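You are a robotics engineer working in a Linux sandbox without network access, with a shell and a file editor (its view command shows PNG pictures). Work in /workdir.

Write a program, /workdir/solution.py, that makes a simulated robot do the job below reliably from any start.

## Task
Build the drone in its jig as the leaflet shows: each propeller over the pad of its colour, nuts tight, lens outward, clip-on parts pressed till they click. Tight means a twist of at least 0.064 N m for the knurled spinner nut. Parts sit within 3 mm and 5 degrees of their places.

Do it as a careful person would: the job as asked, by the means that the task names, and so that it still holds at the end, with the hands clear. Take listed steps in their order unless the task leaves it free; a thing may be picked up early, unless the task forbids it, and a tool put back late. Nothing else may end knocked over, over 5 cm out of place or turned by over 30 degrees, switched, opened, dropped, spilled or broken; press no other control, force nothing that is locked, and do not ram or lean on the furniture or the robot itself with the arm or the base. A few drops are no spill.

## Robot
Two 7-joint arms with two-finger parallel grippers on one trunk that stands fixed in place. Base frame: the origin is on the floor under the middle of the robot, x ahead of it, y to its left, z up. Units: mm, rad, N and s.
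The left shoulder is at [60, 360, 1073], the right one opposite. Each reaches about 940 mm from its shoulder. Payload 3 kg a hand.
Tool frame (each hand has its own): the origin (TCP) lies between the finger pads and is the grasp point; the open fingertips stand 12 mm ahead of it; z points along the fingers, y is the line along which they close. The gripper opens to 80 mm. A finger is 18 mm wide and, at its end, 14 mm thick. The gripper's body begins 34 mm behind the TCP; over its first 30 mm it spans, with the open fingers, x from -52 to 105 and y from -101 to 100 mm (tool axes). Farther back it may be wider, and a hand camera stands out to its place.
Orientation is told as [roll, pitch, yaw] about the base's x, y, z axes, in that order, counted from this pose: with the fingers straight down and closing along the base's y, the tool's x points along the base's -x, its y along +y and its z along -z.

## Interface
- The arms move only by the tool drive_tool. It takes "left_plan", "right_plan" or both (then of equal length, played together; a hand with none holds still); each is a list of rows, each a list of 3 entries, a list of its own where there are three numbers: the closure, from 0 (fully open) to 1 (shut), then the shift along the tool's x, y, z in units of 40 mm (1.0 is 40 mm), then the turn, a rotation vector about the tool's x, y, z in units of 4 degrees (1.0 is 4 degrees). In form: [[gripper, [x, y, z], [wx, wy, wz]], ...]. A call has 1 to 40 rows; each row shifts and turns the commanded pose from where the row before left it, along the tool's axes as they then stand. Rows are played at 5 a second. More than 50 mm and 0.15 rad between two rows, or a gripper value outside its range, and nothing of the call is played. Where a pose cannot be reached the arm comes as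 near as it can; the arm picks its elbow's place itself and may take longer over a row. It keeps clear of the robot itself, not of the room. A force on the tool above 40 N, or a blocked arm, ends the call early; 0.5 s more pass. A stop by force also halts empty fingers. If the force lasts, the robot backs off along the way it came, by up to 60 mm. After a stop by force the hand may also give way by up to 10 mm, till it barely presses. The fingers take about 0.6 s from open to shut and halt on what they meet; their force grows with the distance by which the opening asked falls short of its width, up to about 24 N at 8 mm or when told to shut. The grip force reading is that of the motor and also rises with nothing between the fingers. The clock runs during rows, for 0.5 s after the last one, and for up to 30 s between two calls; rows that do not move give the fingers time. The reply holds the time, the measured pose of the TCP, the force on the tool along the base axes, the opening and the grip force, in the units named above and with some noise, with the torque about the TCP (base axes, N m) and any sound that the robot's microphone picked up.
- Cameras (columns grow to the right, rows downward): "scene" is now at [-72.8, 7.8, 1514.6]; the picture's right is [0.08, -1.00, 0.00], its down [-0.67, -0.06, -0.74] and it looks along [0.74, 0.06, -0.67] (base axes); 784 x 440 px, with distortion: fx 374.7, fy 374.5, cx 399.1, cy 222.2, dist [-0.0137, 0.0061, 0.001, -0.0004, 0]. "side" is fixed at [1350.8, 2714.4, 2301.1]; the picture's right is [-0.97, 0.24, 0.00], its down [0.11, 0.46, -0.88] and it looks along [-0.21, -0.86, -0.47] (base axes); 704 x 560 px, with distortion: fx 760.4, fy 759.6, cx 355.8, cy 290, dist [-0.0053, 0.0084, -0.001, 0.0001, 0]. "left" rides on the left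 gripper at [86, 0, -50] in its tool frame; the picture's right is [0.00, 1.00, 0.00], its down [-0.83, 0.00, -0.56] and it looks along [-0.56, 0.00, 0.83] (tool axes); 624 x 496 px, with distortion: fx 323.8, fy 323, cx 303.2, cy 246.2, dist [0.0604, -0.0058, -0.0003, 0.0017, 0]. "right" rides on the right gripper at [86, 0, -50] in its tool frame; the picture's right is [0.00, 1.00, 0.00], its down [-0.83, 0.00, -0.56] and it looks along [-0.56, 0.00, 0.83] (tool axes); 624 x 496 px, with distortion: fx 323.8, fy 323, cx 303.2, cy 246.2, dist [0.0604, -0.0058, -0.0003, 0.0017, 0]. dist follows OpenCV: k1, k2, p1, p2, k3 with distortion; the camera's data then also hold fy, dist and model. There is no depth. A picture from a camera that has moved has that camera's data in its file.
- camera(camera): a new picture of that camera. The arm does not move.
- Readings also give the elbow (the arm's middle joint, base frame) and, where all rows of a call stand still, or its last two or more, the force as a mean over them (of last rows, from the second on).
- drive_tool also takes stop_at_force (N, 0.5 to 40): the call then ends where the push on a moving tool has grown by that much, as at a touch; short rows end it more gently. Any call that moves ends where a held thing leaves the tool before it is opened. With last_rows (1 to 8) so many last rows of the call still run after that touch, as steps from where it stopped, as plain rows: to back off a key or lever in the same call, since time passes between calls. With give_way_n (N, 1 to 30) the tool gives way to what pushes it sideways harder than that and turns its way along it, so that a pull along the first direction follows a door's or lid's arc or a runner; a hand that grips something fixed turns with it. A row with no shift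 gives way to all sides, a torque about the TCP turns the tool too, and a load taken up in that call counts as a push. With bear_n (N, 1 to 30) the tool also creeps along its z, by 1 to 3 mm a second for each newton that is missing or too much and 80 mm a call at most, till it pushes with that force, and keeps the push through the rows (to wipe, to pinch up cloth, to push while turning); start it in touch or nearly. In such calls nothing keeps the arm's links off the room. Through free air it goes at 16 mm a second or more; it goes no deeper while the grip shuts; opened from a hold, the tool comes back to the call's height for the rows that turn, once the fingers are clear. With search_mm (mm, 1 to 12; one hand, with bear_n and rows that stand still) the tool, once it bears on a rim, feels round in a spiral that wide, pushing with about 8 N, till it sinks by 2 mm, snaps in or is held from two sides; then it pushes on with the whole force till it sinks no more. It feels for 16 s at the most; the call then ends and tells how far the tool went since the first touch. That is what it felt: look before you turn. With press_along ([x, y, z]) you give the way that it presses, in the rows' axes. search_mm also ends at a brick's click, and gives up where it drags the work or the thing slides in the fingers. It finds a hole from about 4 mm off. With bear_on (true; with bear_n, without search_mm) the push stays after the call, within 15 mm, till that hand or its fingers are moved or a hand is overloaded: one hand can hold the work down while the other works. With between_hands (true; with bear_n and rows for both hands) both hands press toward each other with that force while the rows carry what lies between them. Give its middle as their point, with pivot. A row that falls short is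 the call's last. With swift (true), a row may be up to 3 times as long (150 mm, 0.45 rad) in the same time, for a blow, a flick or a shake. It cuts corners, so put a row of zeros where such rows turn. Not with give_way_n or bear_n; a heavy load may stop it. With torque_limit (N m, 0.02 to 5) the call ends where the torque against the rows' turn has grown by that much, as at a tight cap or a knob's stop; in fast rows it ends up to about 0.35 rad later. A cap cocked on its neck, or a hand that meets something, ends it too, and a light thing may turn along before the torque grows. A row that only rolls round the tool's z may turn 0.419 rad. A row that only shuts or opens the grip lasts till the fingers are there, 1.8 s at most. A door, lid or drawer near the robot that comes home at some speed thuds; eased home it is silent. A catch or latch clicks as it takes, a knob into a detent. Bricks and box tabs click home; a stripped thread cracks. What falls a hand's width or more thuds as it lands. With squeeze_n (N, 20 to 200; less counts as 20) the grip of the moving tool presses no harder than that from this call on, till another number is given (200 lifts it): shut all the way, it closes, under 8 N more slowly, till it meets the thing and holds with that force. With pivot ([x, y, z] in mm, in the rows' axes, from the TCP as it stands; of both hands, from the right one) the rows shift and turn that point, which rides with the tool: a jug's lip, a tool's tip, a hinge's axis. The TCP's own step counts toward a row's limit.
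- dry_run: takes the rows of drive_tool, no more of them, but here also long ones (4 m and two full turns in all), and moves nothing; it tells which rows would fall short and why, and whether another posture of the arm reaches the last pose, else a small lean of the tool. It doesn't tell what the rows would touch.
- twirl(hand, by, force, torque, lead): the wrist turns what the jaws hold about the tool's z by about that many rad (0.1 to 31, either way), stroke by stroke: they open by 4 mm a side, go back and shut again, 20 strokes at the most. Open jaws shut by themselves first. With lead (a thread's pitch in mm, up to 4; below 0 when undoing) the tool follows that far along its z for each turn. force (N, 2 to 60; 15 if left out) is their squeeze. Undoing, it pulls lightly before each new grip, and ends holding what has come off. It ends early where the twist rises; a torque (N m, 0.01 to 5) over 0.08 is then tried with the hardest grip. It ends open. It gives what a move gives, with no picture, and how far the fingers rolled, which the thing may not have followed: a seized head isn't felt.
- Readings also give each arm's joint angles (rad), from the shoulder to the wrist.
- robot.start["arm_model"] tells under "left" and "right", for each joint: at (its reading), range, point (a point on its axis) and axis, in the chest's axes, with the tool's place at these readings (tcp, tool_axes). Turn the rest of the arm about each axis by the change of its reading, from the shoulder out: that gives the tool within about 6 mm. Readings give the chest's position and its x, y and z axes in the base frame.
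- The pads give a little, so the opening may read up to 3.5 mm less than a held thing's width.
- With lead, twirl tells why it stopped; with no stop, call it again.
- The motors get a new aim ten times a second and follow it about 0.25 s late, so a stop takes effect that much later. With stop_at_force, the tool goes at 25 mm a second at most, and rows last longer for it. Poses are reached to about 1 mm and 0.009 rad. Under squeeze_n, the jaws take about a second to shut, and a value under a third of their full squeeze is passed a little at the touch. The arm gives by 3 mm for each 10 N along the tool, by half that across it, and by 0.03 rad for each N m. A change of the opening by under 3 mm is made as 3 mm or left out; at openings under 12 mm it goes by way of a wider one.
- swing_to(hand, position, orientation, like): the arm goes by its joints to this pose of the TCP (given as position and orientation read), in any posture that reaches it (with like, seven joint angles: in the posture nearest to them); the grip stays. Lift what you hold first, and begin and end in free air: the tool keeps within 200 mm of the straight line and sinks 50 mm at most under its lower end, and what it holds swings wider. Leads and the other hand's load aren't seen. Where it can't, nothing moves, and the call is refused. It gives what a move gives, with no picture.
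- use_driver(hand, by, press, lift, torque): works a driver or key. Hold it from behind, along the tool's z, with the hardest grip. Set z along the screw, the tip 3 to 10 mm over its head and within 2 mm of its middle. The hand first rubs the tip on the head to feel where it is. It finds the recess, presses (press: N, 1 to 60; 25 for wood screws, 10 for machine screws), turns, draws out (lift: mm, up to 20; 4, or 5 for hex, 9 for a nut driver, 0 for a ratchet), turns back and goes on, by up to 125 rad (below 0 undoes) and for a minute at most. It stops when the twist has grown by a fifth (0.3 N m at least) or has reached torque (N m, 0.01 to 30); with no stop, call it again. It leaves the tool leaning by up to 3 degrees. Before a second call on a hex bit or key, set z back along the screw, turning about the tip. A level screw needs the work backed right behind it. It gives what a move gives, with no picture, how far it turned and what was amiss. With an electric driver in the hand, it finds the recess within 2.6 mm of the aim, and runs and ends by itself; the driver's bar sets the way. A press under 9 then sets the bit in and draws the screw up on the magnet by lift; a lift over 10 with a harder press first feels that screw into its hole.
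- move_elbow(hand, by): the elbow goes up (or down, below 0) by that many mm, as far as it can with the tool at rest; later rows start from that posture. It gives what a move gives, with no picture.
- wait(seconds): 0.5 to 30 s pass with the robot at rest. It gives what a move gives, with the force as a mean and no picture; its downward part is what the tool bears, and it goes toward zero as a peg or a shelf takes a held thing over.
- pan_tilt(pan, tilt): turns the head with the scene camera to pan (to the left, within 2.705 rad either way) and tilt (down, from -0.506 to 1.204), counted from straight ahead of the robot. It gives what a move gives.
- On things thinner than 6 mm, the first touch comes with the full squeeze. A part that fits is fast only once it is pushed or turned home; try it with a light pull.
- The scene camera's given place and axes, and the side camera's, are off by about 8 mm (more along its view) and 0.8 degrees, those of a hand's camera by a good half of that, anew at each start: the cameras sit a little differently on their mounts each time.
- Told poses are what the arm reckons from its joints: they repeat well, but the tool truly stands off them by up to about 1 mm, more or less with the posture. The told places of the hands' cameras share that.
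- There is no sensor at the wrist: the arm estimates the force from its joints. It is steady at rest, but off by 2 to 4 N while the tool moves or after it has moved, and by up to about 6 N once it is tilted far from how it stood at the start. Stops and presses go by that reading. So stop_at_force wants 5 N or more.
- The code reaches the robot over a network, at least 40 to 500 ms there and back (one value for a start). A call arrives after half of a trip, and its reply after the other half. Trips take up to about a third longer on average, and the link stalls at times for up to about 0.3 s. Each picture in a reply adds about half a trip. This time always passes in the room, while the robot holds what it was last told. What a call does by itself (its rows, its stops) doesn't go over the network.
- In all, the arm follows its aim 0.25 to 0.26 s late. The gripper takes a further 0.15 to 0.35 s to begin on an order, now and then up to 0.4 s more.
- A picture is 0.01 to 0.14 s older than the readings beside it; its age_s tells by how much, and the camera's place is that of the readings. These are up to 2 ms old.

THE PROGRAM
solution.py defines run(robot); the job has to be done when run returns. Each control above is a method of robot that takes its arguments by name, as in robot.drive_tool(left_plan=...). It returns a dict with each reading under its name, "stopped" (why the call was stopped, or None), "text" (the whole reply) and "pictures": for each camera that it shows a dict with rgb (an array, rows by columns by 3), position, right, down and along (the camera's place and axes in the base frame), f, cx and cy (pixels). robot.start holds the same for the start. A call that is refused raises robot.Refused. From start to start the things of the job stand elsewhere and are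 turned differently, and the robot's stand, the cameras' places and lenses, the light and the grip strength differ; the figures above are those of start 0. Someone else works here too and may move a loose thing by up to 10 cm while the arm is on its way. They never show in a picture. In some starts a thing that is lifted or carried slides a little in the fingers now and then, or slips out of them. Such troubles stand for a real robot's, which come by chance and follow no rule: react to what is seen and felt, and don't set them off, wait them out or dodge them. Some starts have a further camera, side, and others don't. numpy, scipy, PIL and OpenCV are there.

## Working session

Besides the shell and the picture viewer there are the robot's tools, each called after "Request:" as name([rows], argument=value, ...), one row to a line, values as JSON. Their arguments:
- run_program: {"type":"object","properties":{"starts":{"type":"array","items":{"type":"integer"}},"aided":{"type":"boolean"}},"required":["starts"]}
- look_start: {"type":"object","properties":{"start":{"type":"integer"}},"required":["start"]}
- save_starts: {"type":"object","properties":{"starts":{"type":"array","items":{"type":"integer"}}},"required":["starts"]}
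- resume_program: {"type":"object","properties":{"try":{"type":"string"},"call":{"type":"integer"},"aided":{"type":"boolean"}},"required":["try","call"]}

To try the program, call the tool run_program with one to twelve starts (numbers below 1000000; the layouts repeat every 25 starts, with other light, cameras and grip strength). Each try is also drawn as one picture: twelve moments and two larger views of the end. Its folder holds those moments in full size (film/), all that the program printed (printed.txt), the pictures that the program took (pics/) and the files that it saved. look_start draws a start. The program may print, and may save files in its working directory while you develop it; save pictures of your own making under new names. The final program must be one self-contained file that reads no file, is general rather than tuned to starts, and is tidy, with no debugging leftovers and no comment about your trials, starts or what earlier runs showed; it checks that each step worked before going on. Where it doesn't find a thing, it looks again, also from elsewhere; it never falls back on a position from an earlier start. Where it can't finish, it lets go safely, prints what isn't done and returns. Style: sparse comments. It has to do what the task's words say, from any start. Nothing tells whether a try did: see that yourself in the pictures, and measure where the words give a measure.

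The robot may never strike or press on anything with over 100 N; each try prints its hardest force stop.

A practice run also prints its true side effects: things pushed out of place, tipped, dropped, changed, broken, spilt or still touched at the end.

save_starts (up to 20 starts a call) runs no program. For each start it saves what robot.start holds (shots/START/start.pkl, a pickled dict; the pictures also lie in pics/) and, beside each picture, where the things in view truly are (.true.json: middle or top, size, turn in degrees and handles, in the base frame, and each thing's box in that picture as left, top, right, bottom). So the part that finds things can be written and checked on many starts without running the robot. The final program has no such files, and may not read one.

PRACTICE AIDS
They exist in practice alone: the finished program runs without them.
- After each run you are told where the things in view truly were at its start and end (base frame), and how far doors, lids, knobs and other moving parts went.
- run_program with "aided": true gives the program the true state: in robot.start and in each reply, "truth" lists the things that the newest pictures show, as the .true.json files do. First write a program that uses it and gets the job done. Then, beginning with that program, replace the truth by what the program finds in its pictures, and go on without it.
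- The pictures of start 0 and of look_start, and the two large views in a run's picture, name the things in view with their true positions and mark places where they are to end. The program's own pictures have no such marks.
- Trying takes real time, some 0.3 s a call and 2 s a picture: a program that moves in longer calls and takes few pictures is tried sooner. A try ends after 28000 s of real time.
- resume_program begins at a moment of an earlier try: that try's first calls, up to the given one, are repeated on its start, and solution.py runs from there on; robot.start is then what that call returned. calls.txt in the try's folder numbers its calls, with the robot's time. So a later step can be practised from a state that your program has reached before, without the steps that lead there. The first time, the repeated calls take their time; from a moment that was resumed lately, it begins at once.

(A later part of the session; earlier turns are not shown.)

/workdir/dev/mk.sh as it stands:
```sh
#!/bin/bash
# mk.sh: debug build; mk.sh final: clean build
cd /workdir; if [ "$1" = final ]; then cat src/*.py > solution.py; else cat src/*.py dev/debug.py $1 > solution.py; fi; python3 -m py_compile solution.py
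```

Request:
run_program(starts=[112,113,114,115,116,117,118,119,120,121,122,123])

```text
start 112: the program ran to its end; ended at 1629 s after 664 calls; force stops 0; side effects: none; picture: runs/032_start112/film.png
truly, at the start (base frame, mm): motor middle [631.0, -147.0, 757.0], turned -87.0 degrees; propeller middle [673.0, 355.0, 760.0], turned -87.0 degrees; motor middle [634.0, -211.0, 757.0], turned -87.0 degrees; propeller middle [743.0, 360.0, 760.0], turned -87.0 degrees; motor middle [695.0, -143.0, 757.0], turned -87.0 degrees; propeller middle [813.0, 364.0, 760.0], turned -87.0 degrees; motor middle [699.0, -208.0, 757.0], turned -87.0 degrees; propeller middle [883.0, 368.0, 760.0], turned -87.0 degrees; power board middle [770.0, -138.0, 752.0], turned -87.0 degrees; flight board middle [775.0, -213.0, 752.0], turned -87.0 degrees; knurled spinner nut middle [679.0, 254.0, 758.0], turned -87.0 degrees; knurled spinner nut middle [749.0, 258.0, 758.0], turned -87.0 degrees; knurled spinner nut middle [819.0, 262.0, 758.0], turned -87.0 degrees; knurled spinner nut middle [889.0, 266.0, 758.0], turned -87.0 degrees; nose camera middle [639.0, -281.0, 758.0], turned -87.0 degrees; canopy middle [855.0, -137.0, 767.0], turned -87.0 degrees
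truly, at the end (base frame, mm): motor middle [685.0, -32.0, 791.0], turned -79.0 degrees; propeller middle [854.0, -33.0, 805.0], turned 90.0 degrees; motor middle [856.0, 157.0, 791.0], turned -23.0 degrees; propeller middle [685.0, -32.0, 805.0], turned -92.0 degrees; motor middle [854.0, -34.0, 791.0], turned -17.0 degrees; propeller middle [856.0, 157.0, 805.0], turned 91.0 degrees; motor middle [686.0, 158.0, 791.0], turned -47.0 degrees; propeller middle [686.0, 158.0, 805.0], turned -88.0 degrees; knurled spinner nut middle [855.0, -33.0, 821.0], turned -17.0 degrees; knurled spinner nut middle [856.0, 157.0, 821.0], turned 173.0 degrees; knurled spinner nut middle [685.0, -32.0, 821.0], turned -176.0 degrees; knurled spinner nut middle [686.0, 158.0, 821.0], turned 7.0 degrees; nose camera middle [699.0, 63.0, 793.0], turned -90.0 degrees; canopy middle [754.0, 62.0, 802.0], turned -89.0 degrees; flight battery middle [820.0, 62.0, 796.0], turned -90.0 degrees; position puck middle [754.0, 62.0, 821.0], turned -17.0 degrees
The drone is built.

start 113: the program ran to its end; ended at 1752 s after 667 calls; force stops 0; side effects: none; picture: runs/032_start113/film.png
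truly, at the start (base frame, mm): motor middle [589.0, -106.0, 757.0], turned -89.0 degrees; propeller middle [656.0, 381.0, 760.0], turned -106.0 degrees; motor middle [590.0, -171.0, 757.0], turned -89.0 degrees; propeller middle [723.0, 361.0, 760.0], turned -106.0 degrees; motor middle [654.0, -105.0, 757.0], turned -89.0 degrees; propeller middle [790.0, 342.0, 760.0], turned -106.0 degrees; motor middle [655.0, -170.0, 757.0], turned -89.0 degrees; propeller middle [857.0, 323.0, 760.0], turned -106.0 degrees; power board middle [729.0, -105.0, 752.0], turned -89.0 degrees; flight board middle [730.0, -180.0, 752.0], turned -89.0 degrees; knurled spinner nut middle [628.0, 283.0, 758.0], turned -106.0 degrees; knurled spinner nut middle [695.0, 263.0, 758.0], turned -106.0 degrees; knurled spinner nut middle [762.0, 244.0, 758.0], turned -106.0 degrees; knurled spinner nut middle [829.0, 225.0, 758.0], turned -106.0 degrees; nose camera middle [591.0, -241.0, 758.0], turned -89.0 degrees; canopy middle [814.0, -107.0, 767.0], turned -89.0 degrees
truly, at the end (base frame, mm): motor middle [855.0, -33.0, 791.0], turned -10.0 degrees; propeller middle [855.0, -32.0, 805.0], turned 93.0 degrees; motor middle [855.0, 158.0, 791.0], turned -50.0 degrees; propeller middle [686.0, -33.0, 805.0], turned -90.0 degrees; motor middle [686.0, 158.0, 791.0], turned -123.0 degrees; propeller middle [855.0, 157.0, 805.0], turned -92.0 degrees; motor middle [686.0, -33.0, 791.0], turned -92.0 degrees; propeller middle [686.0, 158.0, 805.0], turned -91.0 degrees; knurled spinner nut middle [855.0, -33.0, 821.0], turned -164.0 degrees; knurled spinner nut middle [855.0, 157.0, 821.0], turned -166.0 degrees; knurled spinner nut middle [685.0, -32.0, 821.0], turned 154.0 degrees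; knurled spinner nut middle [685.0, 158.0, 821.0], turned 4.0 degrees; nose camera middle [699.0, 63.0, 793.0], turned -90.0 degrees; canopy middle [754.0, 63.0, 802.0], turned -90.0 degrees; flight battery middle [820.0, 62.0, 796.0], turned -90.0 degrees; position puck middle [754.0, 63.0, 821.0], turned -19.0 degrees
The drone is built.

start 114: the program ran to its end; ended at 1584 s after 669 calls; force stops 0; side effects: none; picture: runs/032_start114/film.png
truly, at the start (base frame, mm): motor middle [658.0, -140.0, 757.0], turned -92.0 degrees; propeller middle [676.0, 409.0, 760.0], turned -102.0 degrees; motor middle [655.0, -205.0, 757.0], turned -92.0 degrees; propeller middle [745.0, 395.0, 760.0], turned -102.0 degrees; motor middle [723.0, -142.0, 757.0], turned -92.0 degrees; propeller middle [813.0, 380.0, 760.0], turned -102.0 degrees; motor middle [720.0, -207.0, 757.0], turned -92.0 degrees; propeller middle [882.0, 366.0, 760.0], turned -102.0 degrees; power board middle [798.0, -145.0, 752.0], turned -92.0 degrees; flight board middle [795.0, -220.0, 752.0], turned -92.0 degrees; knurled spinner nut middle [655.0, 309.0, 758.0], turned -102.0 degrees; knurled spinner nut middle [724.0, 295.0, 758.0], turned -102.0 degrees; knurled spinner nut middle [792.0, 280.0, 758.0], turned -102.0 degrees; knurled spinner nut middle [861.0, 266.0, 758.0], turned -102.0 degrees; nose camera middle [653.0, -274.0, 758.0], turned -92.0 degrees; canopy middle [882.0, -151.0, 767.0], turned -92.0 degrees
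truly, at the end (base frame, mm): motor middle [855.0, 158.0, 791.0], turned -132.0 degrees; propeller middle [856.0, -33.0, 805.0], turned 90.0 degrees; motor middle [686.0, 158.0, 791.0], turned -45.0 degrees; propeller middle [686.0, -32.0, 805.0], turned -91.0 degrees; motor middle [856.0, -33.0, 791.0], turned -46.0 degrees; propeller middle [855.0, 157.0, 805.0], turned 90.0 degrees; motor middle [685.0, -32.0, 791.0], turned -77.0 degrees; propeller middle [686.0, 158.0, 805.0], turned -92.0 degrees; knurled spinner nut middle [855.0, -33.0, 821.0], turned 169.0 degrees; knurled spinner nut middle [685.0, -33.0, 821.0], turned -123.0 degrees; knurled spinner nut middle [856.0, 157.0, 821.0], turned -92.0 degrees; knurled spinner nut middle [686.0, 157.0, 821.0], turned -123.0 degrees; nose camera middle [700.0, 62.0, 793.0], turned -90.0 degrees; canopy middle [754.0, 62.0, 802.0], turned -90.0 degrees; flight battery middle [820.0, 62.0, 796.0], turned -90.0 degrees; position puck middle [754.0, 62.0, 821.0], turned -32.0 degrees
The drone is built.

start 115: the program ran to its end; ended at 1664 s after 689 calls; force stops 0; side effects: none; picture: runs/032_start115/film.png
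truly, at the start (base frame, mm): motor middle [588.0, -148.0, 757.0], turned -89.0 degrees; propeller middle [667.0, 371.0, 760.0], turned -82.0 degrees; motor middle [589.0, -213.0, 757.0], turned -89.0 degrees; propeller middle [736.0, 380.0, 760.0], turned -82.0 degrees; motor middle [653.0, -147.0, 757.0], turned -89.0 degrees; propeller middle [805.0, 390.0, 760.0], turned -82.0 degrees; motor middle [654.0, -212.0, 757.0], turned -89.0 degrees; propeller middle [875.0, 399.0, 760.0], turned -82.0 degrees; power board middle [728.0, -146.0, 752.0], turned -89.0 degrees; flight board middle [729.0, -221.0, 752.0], turned -89.0 degrees; knurled spinner nut middle [680.0, 270.0, 758.0], turned -82.0 degrees; knurled spinner nut middle [750.0, 279.0, 758.0], turned -82.0 degrees; knurled spinner nut middle [819.0, 289.0, 758.0], turned -82.0 degrees; knurled spinner nut middle [889.0, 298.0, 758.0], turned -82.0 degrees; nose camera middle [590.0, -283.0, 758.0], turned -89.0 degrees; canopy middle [813.0, -148.0, 767.0], turned -89.0 degrees
truly, at the end (base frame, mm): motor middle [685.0, -32.0, 791.0], turned -100.0 degrees; propeller middle [855.0, -33.0, 805.0], turned 92.0 degrees; motor middle [855.0, 157.0, 791.0], turned -77.0 degrees; propeller middle [686.0, -33.0, 805.0], turned -91.0 degrees; motor middle [855.0, -33.0, 791.0], turned -3.0 degrees; propeller middle [855.0, 157.0, 805.0], turned 91.0 degrees; motor middle [685.0, 158.0, 791.0], turned -20.0 degrees; propeller middle [685.0, 158.0, 805.0], turned -89.0 degrees; knurled spinner nut middle [685.0, -33.0, 821.0], turned -175.0 degrees; knurled spinner nut middle [685.0, 157.0, 821.0], turned -82.0 degrees; knurled spinner nut middle [855.0, 157.0, 821.0], turned 179.0 degrees; knurled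 spinner nut middle [855.0, -33.0, 821.0], turned -151.0 degrees; nose camera middle [699.0, 62.0, 793.0], turned -90.0 degrees; canopy middle [754.0, 62.0, 802.0], turned -90.0 degrees; flight battery middle [820.0, 62.0, 796.0], turned -90.0 degrees; position puck middle [754.0, 62.0, 821.0], turned -9.0 degrees
the right arm was stopped: stopped in row 7 (right hand): the held thing left the tool; the commanded pose is now the measured one.
the right arm was stopped: stopped in row 12 (right hand): the held thing left the tool; the commanded pose is now the measured one.
the left arm was stopped: stopped in row 4 (left hand): the held thing left the tool; the commanded pose is now the measured one.
The drone is built.

start 116: the program ran to its end; ended at 1626 s after 679 calls; force stops 0; side effects: none; picture: runs/032_start116/film.png
truly, at the start (base frame, mm): motor middle [611.0, -119.0, 757.0], turned -87.0 degrees; propeller middle [637.0, 379.0, 760.0], turned -101.0 degrees; motor middle [615.0, -184.0, 757.0], turned -87.0 degrees; propeller middle [706.0, 366.0, 760.0], turned -101.0 degrees; motor middle [676.0, -115.0, 757.0], turned -87.0 degrees; propeller middle [775.0, 352.0, 760.0], turned -101.0 degrees; motor middle [680.0, -180.0, 757.0], turned -87.0 degrees; propeller middle [843.0, 339.0, 760.0], turned -101.0 degrees; power board middle [751.0, -111.0, 752.0], turned -87.0 degrees; flight board middle [756.0, -186.0, 752.0], turned -87.0 degrees; knurled spinner nut middle [618.0, 279.0, 758.0], turned -101.0 degrees; knurled spinner nut middle [686.0, 266.0, 758.0], turned -101.0 degrees; knurled spinner nut middle [755.0, 252.0, 758.0], turned -101.0 degrees; knurled spinner nut middle [824.0, 239.0, 758.0],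 turned -101.0 degrees; nose camera middle [620.0, -254.0, 758.0], turned -87.0 degrees; canopy middle [836.0, -109.0, 767.0], turned -87.0 degrees
truly, at the end (base frame, mm): motor middle [685.0, -33.0, 791.0], turned -79.0 degrees; propeller middle [856.0, -33.0, 805.0], turned 90.0 degrees; motor middle [855.0, 157.0, 791.0], turned -54.0 degrees; propeller middle [686.0, -33.0, 805.0], turned -89.0 degrees; motor middle [686.0, 157.0, 791.0], turned -47.0 degrees; propeller middle [856.0, 157.0, 805.0], turned -90.0 degrees; motor middle [856.0, -33.0, 791.0], turned -26.0 degrees; propeller middle [686.0, 157.0, 805.0], turned 92.0 degrees; power board middle [754.0, 62.0, 786.0], turned -90.0 degrees; flight board middle [754.0, 62.0, 794.0], turned -90.0 degrees; knurled spinner nut middle [855.0, -33.0, 821.0], turned -147.0 degrees; knurled spinner nut middle [685.0, -33.0, 821.0], turned -166.0 degrees; knurled spinner nut middle [856.0, 157.0, 821.0], turned 158.0 degrees; knurled spinner nut middle [686.0, 157.0, 821.0], turned 170.0 degrees; nose camera middle [709.0, 62.0, 793.0], turned 90.0 degrees; canopy middle [755.0, 62.0, 802.0], turned -90.0 degrees
the nut is not where it was.
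The drone is built.

start 117: the program ran to its end; ended at 1611 s after 644 calls; force stops 0; side effects: none; picture: runs/032_start117/film.png
truly, at the start (base frame, mm): motor middle [651.0, -148.0, 757.0], turned -85.0 degrees; propeller middle [626.0, 381.0, 760.0], turned -84.0 degrees; motor middle [657.0, -213.0, 757.0], turned -85.0 degrees; propeller middle [696.0, 388.0, 760.0], turned -84.0 degrees; motor middle [716.0, -143.0, 757.0], turned -85.0 degrees; propeller middle [766.0, 396.0, 760.0], turned -84.0 degrees; motor middle [722.0, -207.0, 757.0], turned -85.0 degrees; propeller middle [835.0, 404.0, 760.0], turned -84.0 degrees; power board middle [791.0, -136.0, 752.0], turned -85.0 degrees; flight board middle [797.0, -211.0, 752.0], turned -85.0 degrees; knurled spinner nut middle [638.0, 279.0, 758.0], turned -84.0 degrees; knurled spinner nut middle [707.0, 287.0, 758.0], turned -84.0 degrees; knurled spinner nut middle [777.0, 295.0, 758.0], turned -84.0 degrees; knurled spinner nut middle [847.0, 303.0, 758.0], turned -84.0 degrees; nose camera middle [663.0, -283.0, 758.0], turned -85.0 degrees; canopy middle [876.0, -131.0, 767.0], turned -85.0 degrees
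truly, at the end (base frame, mm): motor middle [855.0, 157.0, 791.0], turned -93.0 degrees; propeller middle [856.0, -33.0, 805.0], turned 89.0 degrees; motor middle [685.0, -32.0, 791.0], turned -67.0 degrees; propeller middle [685.0, -32.0, 805.0], turned -91.0 degrees; motor middle [686.0, 158.0, 791.0], turned -57.0 degrees; propeller middle [855.0, 157.0, 805.0], turned 87.0 degrees; motor middle [855.0, -33.0, 791.0], turned -25.0 degrees; propeller middle [686.0, 158.0, 805.0], turned 91.0 degrees; knurled spinner nut middle [686.0, 158.0, 821.0], turned -144.0 degrees; knurled spinner nut middle [685.0, -32.0, 821.0], turned -126.0 degrees; knurled spinner nut middle [856.0, 157.0, 821.0], turned 177.0 degrees; knurled spinner nut middle [855.0, -33.0, 821.0], turned -177.0 degrees; nose camera middle [700.0, 63.0, 793.0], turned -90.0 degrees; canopy middle [754.0, 63.0, 802.0], turned -90.0 degrees; flight battery middle [820.0, 62.0, 796.0], turned -90.0 degrees; position puck middle [754.0, 63.0, 821.0], turned -25.0 degrees
The drone is built.

start 118: the program ran to its end; ended at 1494 s after 661 calls; force stops 0; side effects: none; picture: runs/032_start118/film.png
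truly, at the start (base frame, mm): motor middle [628.0, -136.0, 757.0], turned -83.0 degrees; propeller middle [651.0, 381.0, 760.0], turned -101.0 degrees; motor middle [636.0, -201.0, 757.0], turned -83.0 degrees; propeller middle [719.0, 367.0, 760.0], turned -101.0 degrees; motor middle [693.0, -129.0, 757.0], turned -83.0 degrees; propeller middle [788.0, 353.0, 760.0], turned -101.0 degrees; motor middle [700.0, -194.0, 757.0], turned -83.0 degrees; propeller middle [857.0, 339.0, 760.0], turned -101.0 degrees; power board middle [767.0, -121.0, 752.0], turned -83.0 degrees; flight board middle [776.0, -195.0, 752.0], turned -83.0 degrees; knurled spinner nut middle [631.0, 281.0, 758.0], turned -101.0 degrees; knurled spinner nut middle [699.0, 267.0, 758.0], turned -101.0 degrees; knurled spinner nut middle [768.0, 253.0, 758.0], turned -101.0 degrees; knurled spinner nut middle [836.0, 239.0, 758.0], turned -101.0 degrees; nose camera middle [644.0, -270.0, 758.0], turned -83.0 degrees; canopy middle [852.0, -114.0, 767.0], turned -83.0 degrees
truly, at the end (base frame, mm): motor middle [685.0, -32.0, 791.0], turned -75.0 degrees; propeller middle [854.0, -33.0, 805.0], turned 90.0 degrees; motor middle [856.0, 157.0, 791.0], turned -53.0 degrees; propeller middle [684.0, -32.0, 805.0], turned -91.0 degrees; motor middle [686.0, 158.0, 791.0], turned -56.0 degrees; propeller middle [855.0, 157.0, 805.0], turned -93.0 degrees; motor middle [854.0, -33.0, 791.0], turned -24.0 degrees; propeller middle [686.0, 158.0, 805.0], turned 90.0 degrees; knurled spinner nut middle [854.0, -33.0, 821.0], turned -162.0 degrees; knurled spinner nut middle [856.0, 157.0, 821.0], turned 168.0 degrees; knurled spinner nut middle [684.0, -32.0, 821.0], turned 169.0 degrees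; knurled spinner nut middle [686.0, 158.0, 821.0], turned 179.0 degrees; nose camera middle [699.0, 63.0, 793.0], turned -91.0 degrees; canopy middle [754.0, 62.0, 802.0], turned -90.0 degrees; flight battery middle [820.0, 62.0, 797.0], turned -90.0 degrees; position puck middle [754.0, 62.0, 821.0], turned -23.0 degrees
The drone is built.

start 119: the program ran to its end; ended at 1527 s after 665 calls; force stops 0; side effects: none; picture: runs/032_start119/film.png
truly, at the start (base frame, mm): motor middle [604.0, -109.0, 757.0], turned -92.0 degrees; propeller middle [677.0, 328.0, 760.0], turned -86.0 degrees; motor middle [601.0, -174.0, 757.0], turned -92.0 degrees; propeller middle [746.0, 332.0, 760.0], turned -86.0 degrees; motor middle [669.0, -111.0, 757.0], turned -92.0 degrees; propeller middle [816.0, 336.0, 760.0], turned -86.0 degrees; motor middle [666.0, -176.0, 757.0], turned -92.0 degrees; propeller middle [886.0, 341.0, 760.0], turned -86.0 degrees; power board middle [744.0, -114.0, 752.0], turned -92.0 degrees; flight board middle [741.0, -189.0, 752.0], turned -92.0 degrees; knurled spinner nut middle [683.0, 226.0, 758.0], turned -86.0 degrees; knurled spinner nut middle [753.0, 230.0, 758.0], turned -86.0 degrees; knurled spinner nut middle [823.0, 234.0, 758.0], turned -86.0 degrees; knurled spinner nut middle [892.0, 239.0, 758.0], turned -86.0 degrees; nose camera middle [599.0, -244.0, 758.0], turned -92.0 degrees; canopy middle [829.0, -121.0, 767.0], turned -92.0 degrees
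truly, at the end (base frame, mm): motor middle [855.0, -34.0, 791.0], turned -62.0 degrees; propeller middle [855.0, -33.0, 805.0], turned 90.0 degrees; motor middle [855.0, 156.0, 791.0], turned -53.0 degrees; propeller middle [684.0, -34.0, 805.0], turned -93.0 degrees; motor middle [685.0, 156.0, 791.0], turned -52.0 degrees; propeller middle [855.0, 156.0, 805.0], turned -90.0 degrees; motor middle [684.0, -34.0, 791.0], turned -93.0 degrees; propeller middle [685.0, 157.0, 805.0], turned -91.0 degrees; knurled spinner nut middle [684.0, -33.0, 821.0], turned 174.0 degrees; knurled spinner nut middle [685.0, 157.0, 821.0], turned 36.0 degrees; nose camera middle [699.0, 62.0, 793.0], turned -90.0 degrees; canopy middle [754.0, 62.0, 802.0], turned -90.0 degrees; flight battery middle [819.0, 62.0, 796.0], turned -90.0 degrees; position puck middle [754.0, 62.0, 821.0], turned -22.0 degrees; tail aerial middle [867.0, 62.0, 815.0], turned -122.0 degrees; yellow patch lead middle [598.0, 573.0, 745.0]
The drone is built.

start 120: the program ran to its end; ended at 1597 s after 669 calls; force stops 0; side effects: none; picture: runs/032_start120/film.png
truly, at the start (base frame, mm): motor middle [655.0, -102.0, 757.0], turned -100.0 degrees; propeller middle [655.0, 335.0, 760.0], turned -86.0 degrees; motor middle [644.0, -166.0, 757.0], turned -100.0 degrees; propeller middle [725.0, 340.0, 760.0], turned -86.0 degrees; motor middle [719.0, -113.0, 757.0], turned -100.0 degrees; propeller middle [794.0, 344.0, 760.0], turned -86.0 degrees; motor middle [708.0, -177.0, 757.0], turned -100.0 degrees; propeller middle [864.0, 348.0, 760.0], turned -86.0 degrees; power board middle [793.0, -126.0, 752.0], turned -100.0 degrees; flight board middle [780.0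, -200.0, 752.0], turned -100.0 degrees; knurled spinner nut middle [661.0, 233.0, 758.0], turned -86.0 degrees; knurled spinner nut middle [731.0, 238.0, 758.0], turned -86.0 degrees; knurled spinner nut middle [801.0, 242.0, 758.0], turned -86.0 degrees; knurled spinner nut middle [871.0, 247.0, 758.0], turned -86.0 degrees; nose camera middle [632.0, -235.0, 758.0], turned -100.0 degrees; canopy middle [876.0, -143.0, 767.0], turned -100.0 degrees
truly, at the end (base frame, mm): motor middle [686.0, 158.0, 791.0], turned -122.0 degrees; propeller middle [856.0, -33.0, 805.0], turned 89.0 degrees; motor middle [856.0, 157.0, 791.0], turned -69.0 degrees; propeller middle [685.0, -32.0, 805.0], turned -93.0 degrees; motor middle [685.0, -32.0, 791.0], turned -46.0 degrees; propeller middle [856.0, 157.0, 805.0], turned -91.0 degrees; motor middle [855.0, -33.0, 791.0], turned -48.0 degrees; propeller middle [686.0, 158.0, 805.0], turned -91.0 degrees; power board middle [754.0, 63.0, 786.0], turned -91.0 degrees; flight board middle [755.0, 63.0, 794.0], turned -91.0 degrees; knurled spinner nut middle [855.0, -33.0, 821.0], turned -27.0 degrees; knurled spinner nut middle [685.0, -32.0, 821.0], turned -177.0 degrees; knurled spinner nut middle [856.0, 157.0, 821.0], turned -76.0 degrees; knurled spinner nut middle [686.0, 158.0, 821.0], turned 4.0 degrees; nose camera middle [700.0, 63.0, 793.0], turned -90.0 degrees; canopy middle [754.0, 63.0, 802.0], turned -90.0 degrees
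the battery is not where it was.
The drone is built.

start 121: the program ran to its end; ended at 1612 s after 693 calls; force stops 0; side effects: none; picture: runs/032_start121/film.png
truly, at the start (base frame, mm): motor middle [619.0, -151.0, 757.0], turned -82.0 degrees; propeller middle [635.0, 366.0, 760.0], turned -94.0 degrees; motor middle [628.0, -215.0, 757.0], turned -82.0 degrees; propeller middle [705.0, 361.0, 760.0], turned -94.0 degrees; motor middle [683.0, -142.0, 757.0], turned -82.0 degrees; propeller middle [774.0, 357.0, 760.0], turned -94.0 degrees; motor middle [692.0, -206.0, 757.0], turned -82.0 degrees; propeller middle [844.0, 352.0, 760.0], turned -94.0 degrees; power board middle [758.0, -132.0, 752.0], turned -82.0 degrees; flight board middle [768.0, -206.0, 752.0], turned -82.0 degrees; knurled spinner nut middle [628.0, 264.0, 758.0], turned -94.0 degrees; knurled spinner nut middle [698.0, 260.0, 758.0], turned -94.0 degrees; knurled spinner nut middle [768.0, 255.0, 758.0], turned -94.0 degrees; knurled spinner nut middle [838.0, 250.0, 758.0], turned -94.0 degrees; nose camera middle [638.0, -285.0, 758.0], turned -82.0 degrees; canopy middle [842.0, -123.0, 767.0], turned -82.0 degrees
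truly, at the end (base frame, mm): motor middle [856.0, -32.0, 791.0], turned 39.0 degrees; propeller middle [856.0, -32.0, 805.0], turned 92.0 degrees; motor middle [856.0, 158.0, 791.0], turned -51.0 degrees; propeller middle [686.0, -33.0, 805.0], turned -91.0 degrees; motor middle [686.0, 158.0, 791.0], turned -52.0 degrees; propeller middle [856.0, 157.0, 805.0], turned -93.0 degrees; motor middle [686.0, -33.0, 791.0], turned -50.0 degrees; propeller middle [686.0, 158.0, 805.0], turned 88.0 degrees; knurled spinner nut middle [685.0, -32.0, 821.0], turned -175.0 degrees; knurled spinner nut middle [855.0, -32.0, 821.0], turned 16.0 degrees; knurled spinner nut middle [856.0, 158.0, 821.0], turned 176.0 degrees; knurled spinner nut middle [686.0, 158.0, 821.0], turned -174.0 degrees; nose camera middle [700.0, 63.0, 793.0], turned -90.0 degrees; canopy middle [754.0, 63.0, 802.0], turned -90.0 degrees; flight battery middle [820.0, 63.0, 796.0], turned -90.0 degrees; position puck middle [754.0, 63.0, 821.0], turned -21.0 degrees
The drone is built.

start 122: the program ran to its end; ended at 1520 s after 677 calls; force stops 0; side effects: none; picture: runs/032_start122/film.png
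truly, at the start (base frame, mm): motor middle [645.0, -159.0, 757.0], turned -88.0 degrees; propeller middle [658.0, 399.0, 760.0], turned -102.0 degrees; motor middle [646.0, -224.0, 757.0], turned -88.0 degrees; propeller middle [726.0, 385.0, 760.0], turned -102.0 degrees; motor middle [710.0, -158.0, 757.0], turned -88.0 degrees; propeller middle [795.0, 371.0, 760.0], turned -102.0 degrees; motor middle [711.0, -223.0, 757.0], turned -88.0 degrees; propeller middle [863.0, 357.0, 760.0], turned -102.0 degrees; power board middle [785.0, -156.0, 752.0], turned -88.0 degrees; flight board middle [787.0, -231.0, 752.0], turned -88.0 degrees; knurled spinner nut middle [637.0, 299.0, 758.0], turned -102.0 degrees; knurled spinner nut middle [706.0, 285.0, 758.0], turned -102.0 degrees; knurled spinner nut middle [774.0, 271.0, 758.0], turned -102.0 degrees; knurled spinner nut middle [843.0, 257.0, 758.0], turned -102.0 degrees; nose camera middle [649.0, -294.0, 758.0], turned -88.0 degrees; canopy middle [870.0, -156.0, 767.0], turned -88.0 degrees
truly, at the end (base frame, mm): motor middle [855.0, 157.0, 791.0], turned -44.0 degrees; propeller middle [856.0, -33.0, 805.0], turned 93.0 degrees; motor middle [685.0, 156.0, 791.0], turned -39.0 degrees; propeller middle [686.0, -34.0, 805.0], turned -92.0 degrees; motor middle [856.0, -33.0, 791.0], turned 2.0 degrees; propeller middle [855.0, 156.0, 805.0], turned 88.0 degrees; motor middle [686.0, -34.0, 791.0], turned -68.0 degrees; propeller middle [685.0, 156.0, 805.0], turned -89.0 degrees; knurled spinner nut middle [685.0, -33.0, 821.0], turned -110.0 degrees; knurled spinner nut middle [685.0, 157.0, 821.0], turned 179.0 degrees; nose camera middle [699.0, 62.0, 793.0], turned -90.0 degrees; canopy middle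 [754.0, 62.0, 802.0], turned -90.0 degrees; flight battery middle [820.0, 62.0, 797.0], turned -90.0 degrees; position puck middle [754.0, 62.0, 821.0], turned -28.0 degrees; tail aerial middle [867.0, 62.0, 815.0], turned -108.0 degrees; yellow patch lead middle [598.0, 573.0, 745.0]
The drone is built.

start 123: the program ran to its end; ended at 1555 s after 664 calls; force stops 0; side effects: none; picture: runs/032_start123/film.png
truly, at the start (base frame, mm): motor middle [654.0, -125.0, 757.0], turned -87.0 degrees; propeller middle [611.0, 398.0, 760.0], turned -86.0 degrees; motor middle [657.0, -190.0, 757.0], turned -87.0 degrees; propeller middle [680.0, 403.0, 760.0], turned -86.0 degrees; motor middle [718.0, -121.0, 757.0], turned -87.0 degrees; propeller middle [750.0, 408.0, 760.0], turned -86.0 degrees; motor middle [722.0, -186.0, 757.0], turned -87.0 degrees; propeller middle [820.0, 414.0, 760.0], turned -86.0 degrees; power board middle [793.0, -117.0, 752.0], turned -87.0 degrees; flight board middle [797.0, -192.0, 752.0], turned -87.0 degrees; knurled spinner nut middle [618.0, 296.0, 758.0], turned -86.0 degrees; knurled spinner nut middle [688.0, 301.0, 758.0], turned -86.0 degrees; knurled spinner nut middle [758.0, 307.0, 758.0], turned -86.0 degrees; knurled spinner nut middle [828.0, 312.0, 758.0], turned -86.0 degrees; nose camera middle [661.0, -260.0, 758.0], turned -87.0 degrees; canopy middle [878.0, -116.0, 767.0], turned -87.0 degrees
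truly, at the end (base frame, mm): motor middle [686.0, 158.0, 791.0], turned 177.0 degrees; propeller middle [855.0, -33.0, 805.0], turned 91.0 degrees; motor middle [855.0, -33.0, 791.0], turned -27.0 degrees; propeller middle [685.0, -32.0, 805.0], turned -90.0 degrees; motor middle [856.0, 157.0, 791.0], turned -67.0 degrees; propeller middle [856.0, 157.0, 805.0], turned 93.0 degrees; motor middle [685.0, -32.0, 791.0], turned -68.0 degrees; propeller middle [685.0, 158.0, 805.0], turned -91.0 degrees; knurled spinner nut middle [855.0, -33.0, 821.0], turned -176.0 degrees; knurled spinner nut middle [685.0, -32.0, 821.0], turned -116.0 degrees; knurled spinner nut middle [686.0, 158.0, 821.0], turned -95.0 degrees; knurled spinner nut middle [856.0, 157.0, 821.0], turned -96.0 degrees; nose camera middle [700.0, 63.0, 793.0], turned -90.0 degrees; canopy middle [754.0, 62.0, 802.0], turned -90.0 degrees; flight battery middle [820.0, 62.0, 796.0], turned -90.0 degrees; position puck middle [754.0, 62.0, 821.0], turned -26.0 degrees
The drone is built.
```

```bash
cd /workdir && ls runs/032_start116/pics | grep png | head -40 | tr '\n' ' '; grep -n camera runs/032_start116/calls.txt | head -30 | tr '\n' ' '; cat dev/mont.py
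```

```text
000_left.png 000_right.png 000_scene.png 000_side.png 001_left.png 002_right.png 006_right.png 009_right.png 012_right.png 014_right.png 019_left.png 021_left.png 024_left.png 026_left.png 029_left.png 032_left.png 036_right.png 039_right.png 043_right.png 051_right.png 060_right.png 064_right.png 071_right.png 079_right.png 083_right.png 090_right.png 103_right.png 107_right.png 114_right.png 129_right.png 133_right.png 140_right.png 146_right.png 150_right.png 156_right.png 164_right.png 169_left.png 176_left.png 189_left.png 193_left.png 1:1 0.1 s camera 2:2 0.7 s camera 5:5 12.2 s camera 7:7 15.0 s camera 9:9 20.0 s camera 11:11 22.8 s camera 14:14 34.0 s camera 16:16 36.8 s camera 18:18 40.6 s camera 20:20 44.4 s camera 22:22 48.5 s camera 24:24 58.8 s camera 27:27 73.7 s camera 29:29 81.1 s camera 32:32 89.1 s camera 38:38 98.1 s camera 46:46 106.5 s camera 49:49 111.4 s camera 55:55 120.7 s camera 62:62 127.8 s camera 65:65 136.2 s camera 71:71 149.0 s camera 83:83 161.2 s camera 86:86 165.9 s camera 92:92 176.2 s camera 106:106 190.8 s camera 109:109 197.3 s camera 115:115 208.3 s camera 121:121 214.4 s camera 124:124 220.7 s camera import sys, cv2, numpy as np
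# mont.py out scale cols files...   (file may be path:x0,y0,x1,y1 in the upright picture)
out, sc, cols = sys.argv[1], float(sys.argv[2]), int(sys.argv[3])
ims=[]
for f in sys.argv[4:]:
    crop=None
    if ':' in f: f,c=f.split(':'); crop=list(map(int,c.split(',')))
    im=cv2.imread(f)
    if im.shape[:2]==(496,624): im=cv2.rotate(im,cv2.ROTATE_180)
    if crop: im=im[crop[1]:crop[3],crop[0]:crop[2]]
    im=cv2.resize(im,None,fx=sc,fy=sc,interpolation=cv2.INTER_CUBIC if sc>1 else cv2.INTER_AREA)
    cv2.putText(im,f.split('/')[-1][:-4],(4,14),0,0.5,(0,0,255),1)
    ims.append(im)
H=max(i.shape[0] for i in ims);W=max(i.shape[1] for i in ims)
ims=[cv2.copyMakeBorder(i,0,H-i.shape[0],0,W-i.shape[1],0) for i in ims]
while len(ims)%cols: ims.append(np.zeros_like(ims[0]))
cv2.imwrite(out,np.vstack([np.hstack(ims[i:i+cols]) for i in range(0,len(ims),cols)]))
```

```bash
cd /workdir/runs/032_start116/pics && python3 /workdir/dev/mont.py /workdir/v/a.png 1 3 036_right.png 039_right.png 079_right.png 083_right.png 090_right.png 103_right.png
```

```text
(no output)
```

View /workdir/v/a.png

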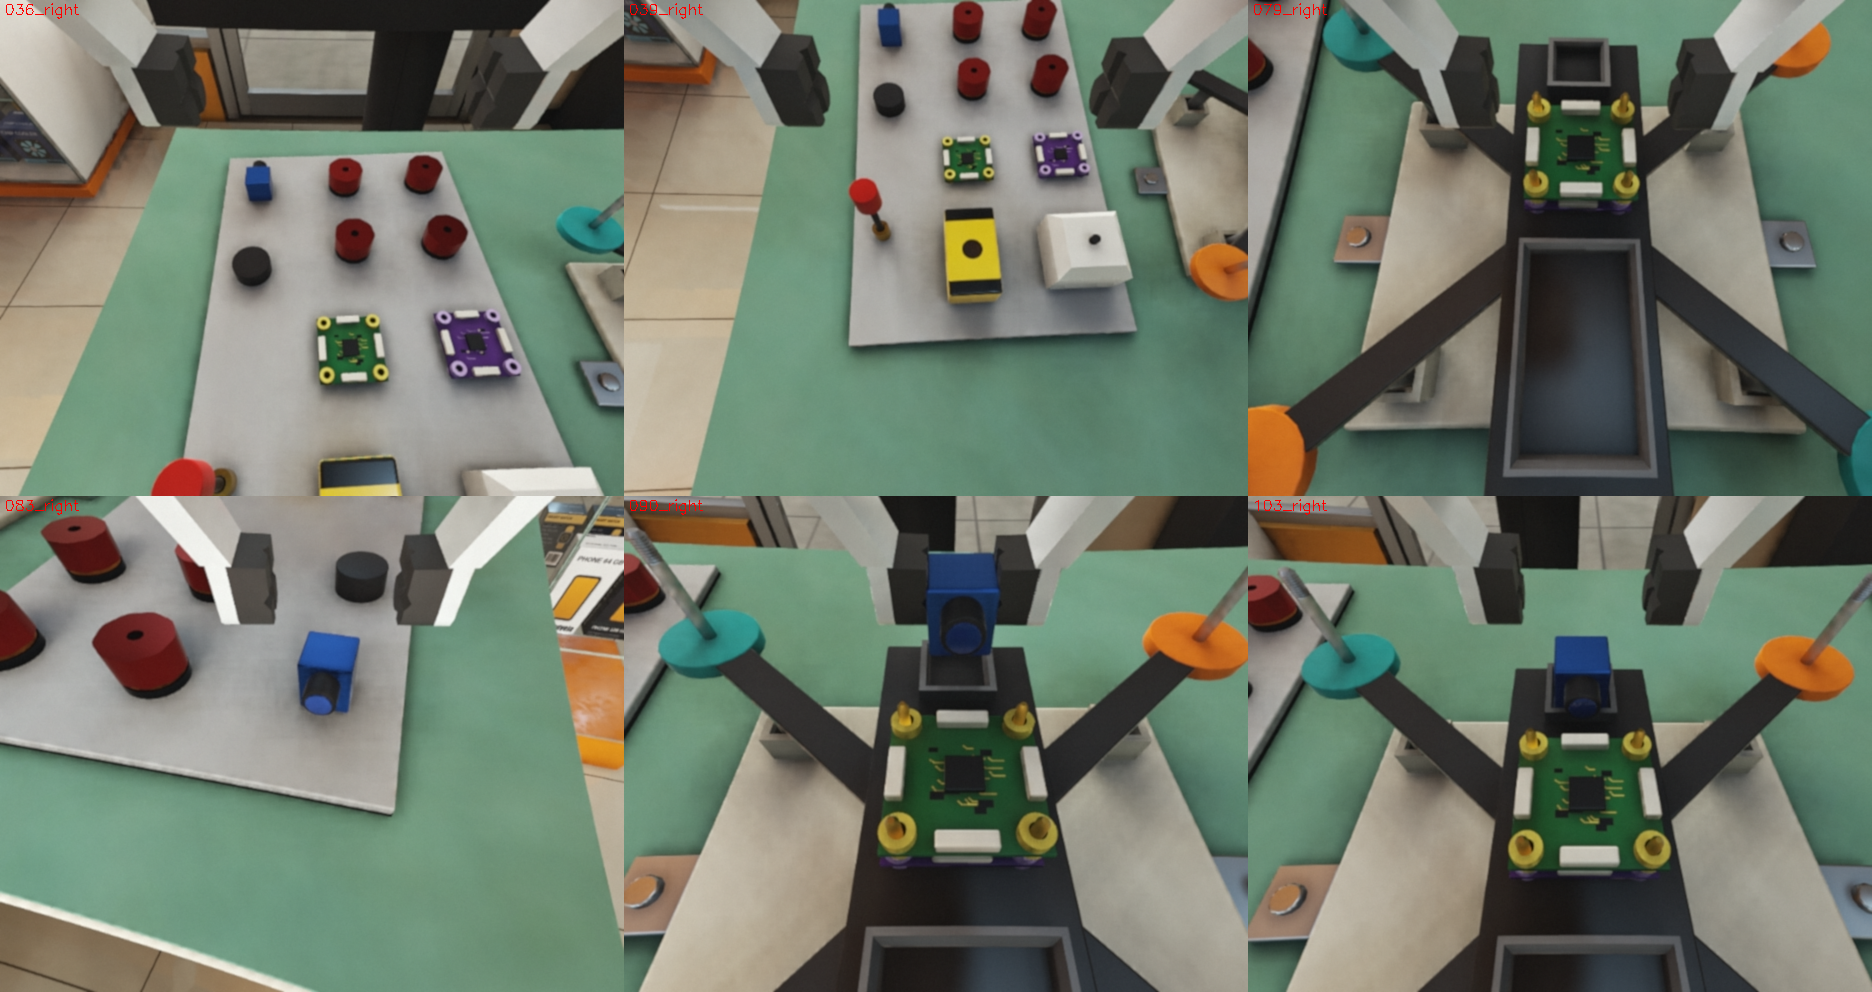

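```bash
cd /workdir && printf '\nSTOP_AFTER="install canopy"\n' > dev/ex_stop.py && dev/mk.sh dev/ex_stop.py
```

```text
(no output)
```

Request:
run_program(starts=[116])

```text
start 116: the program ran to its end; ended at 173 s after 93 calls; force stops 0; side effects: none; picture: runs/033_start116/film.png
truly, at the start (base frame, mm): motor middle [611.0, -119.0, 757.0], turned -87.0 degrees; propeller middle [637.0, 379.0, 760.0], turned -101.0 degrees; motor middle [615.0, -184.0, 757.0], turned -87.0 degrees; propeller middle [706.0, 366.0, 760.0], turned -101.0 degrees; motor middle [676.0, -115.0, 757.0], turned -87.0 degrees; propeller middle [775.0, 352.0, 760.0], turned -101.0 degrees; motor middle [680.0, -180.0, 757.0], turned -87.0 degrees; propeller middle [843.0, 339.0, 760.0], turned -101.0 degrees; power board middle [751.0, -111.0, 752.0], turned -87.0 degrees; flight board middle [756.0, -186.0, 752.0], turned -87.0 degrees; knurled spinner nut middle [618.0, 279.0, 758.0], turned -101.0 degrees; knurled spinner nut middle [686.0, 266.0, 758.0], turned -101.0 degrees; knurled spinner nut middle [755.0, 252.0, 758.0], turned -101.0 degrees; knurled spinner nut middle [824.0, 239.0, 758.0], turned -101.0 degrees; nose camera middle [620.0, -254.0, 758.0], turned -87.0 degrees; canopy middle [836.0, -109.0, 767.0], turned -87.0 degrees
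truly, at the end (base frame, mm): motor middle [611.0, -119.0, 757.0], turned -87.0 degrees; propeller middle [637.0, 379.0, 760.0], turned -101.0 degrees; motor middle [615.0, -184.0, 757.0], turned -87.0 degrees; propeller middle [706.0, 366.0, 760.0], turned -101.0 degrees; motor middle [676.0, -115.0, 757.0], turned -87.0 degrees; propeller middle [775.0, 352.0, 760.0], turned -101.0 degrees; motor middle [680.0, -180.0, 757.0], turned -87.0 degrees; propeller middle [843.0, 339.0, 760.0], turned -101.0 degrees; power board middle [754.0, 63.0, 786.0], turned -90.0 degrees; flight board middle [754.0, 63.0, 794.0], turned -90.0 degrees; knurled spinner nut middle [618.0, 279.0, 758.0], turned -101.0 degrees; knurled spinner nut middle [686.0, 266.0, 758.0], turned -101.0 degrees; knurled spinner nut middle [755.0, 252.0, 758.0], turned -101.0 degrees; knurled spinner nut middle [824.0, 239.0, 758.0], turned -101.0 degrees; nose camera middle [700.0, 63.0, 793.0], turned -90.0 degrees; canopy middle [836.0, -109.0, 767.0], turned -87.0 degrees
[67] the fingers met something at the nose camera.
```

```bash
cd /workdir && grep -i "camera" runs/033_start116/log.txt | sed 's/.*\((.nose camera., [0-9.]*)\).*/stock \1/' | cut -c1-200; grep -n "key_spots\|\.key\b" src/*.py dev/debug.py dev/mock.py | cut -c1-170
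```

```text
stock ('nose camera', 0.35)
[  62    128] == install nose camera real 128 cpu 29
[  62    128]  take nose camera right cost 7.4 w18.5 [ 624.01 -252.85  748.56] az-88 t0 W496 b25 r-81 s0 -> az-0 t0 W686 b57 r-146 s0
[  65    134]   follow nose camera [ 624.01 -252.85  748.56] [ 0.54 -0.23 -0.06 -0.   -0.    0.96] 0.52 
[  67    138] PRINT the fingers met something at the nose camera.
[  70    142]   cands [('nose camera', 0.53, 621.0, -253.0), (('nose camera', 90, -90), 0.47, 621.0, -252.0), (('nose camera', 180, 0), 0.46, 625.0, -248.0), (('nose camera', 90, 90), 0.38, 621.0, -25
[  72    147]   second nose camera 0.47 [-142.57 -317.    -33.33] yaw 3 tilt 0.0
[  72    147]  take nose camera right cost 6.9 w18.5 [ 625.64 -253.04  748.64] az3 t0 W497 b26 r-173 s0 -> az-0 t0 W686 b57 r-146 s0
[  75    151]   follow nose camera [ 625.64 -253.04  748.64] [ 0.62  0.01 -0.01 -0.    0.   -0.55] 0.67 
[  93    173]   gauge nose camera [ 0.04  0.03  0.58  0.    0.   -0.27] 0.49
src/a_head.py:160:        self.key = key
src/a_head.py:162:        self.key_spots = spots[chosen, :3]
src/a_head.py:174:        return Shape(solids, self.key, self.spacing)
src/c_vision.py:164:    spots = apply(pose, shape.key_spots)
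src/c_vision.py:167:        score *= 0.2 + 0.8 * sample(view.likeness(shape.key), view.project(spots + offsets[:, None])).mean(1)
src/c_vision.py:183:    height = np.mean([apply(rest, shape.key_spots)[:, 2].mean() for rest in rests])
src/c_vision.py:185:    hollow = 50 * (shape.key == "white")
src/c_vision.py:186:    tinted = cv2.dilate(view.likeness(shape.key), np.ones((9 + hollow, 9 + hollow)))
```

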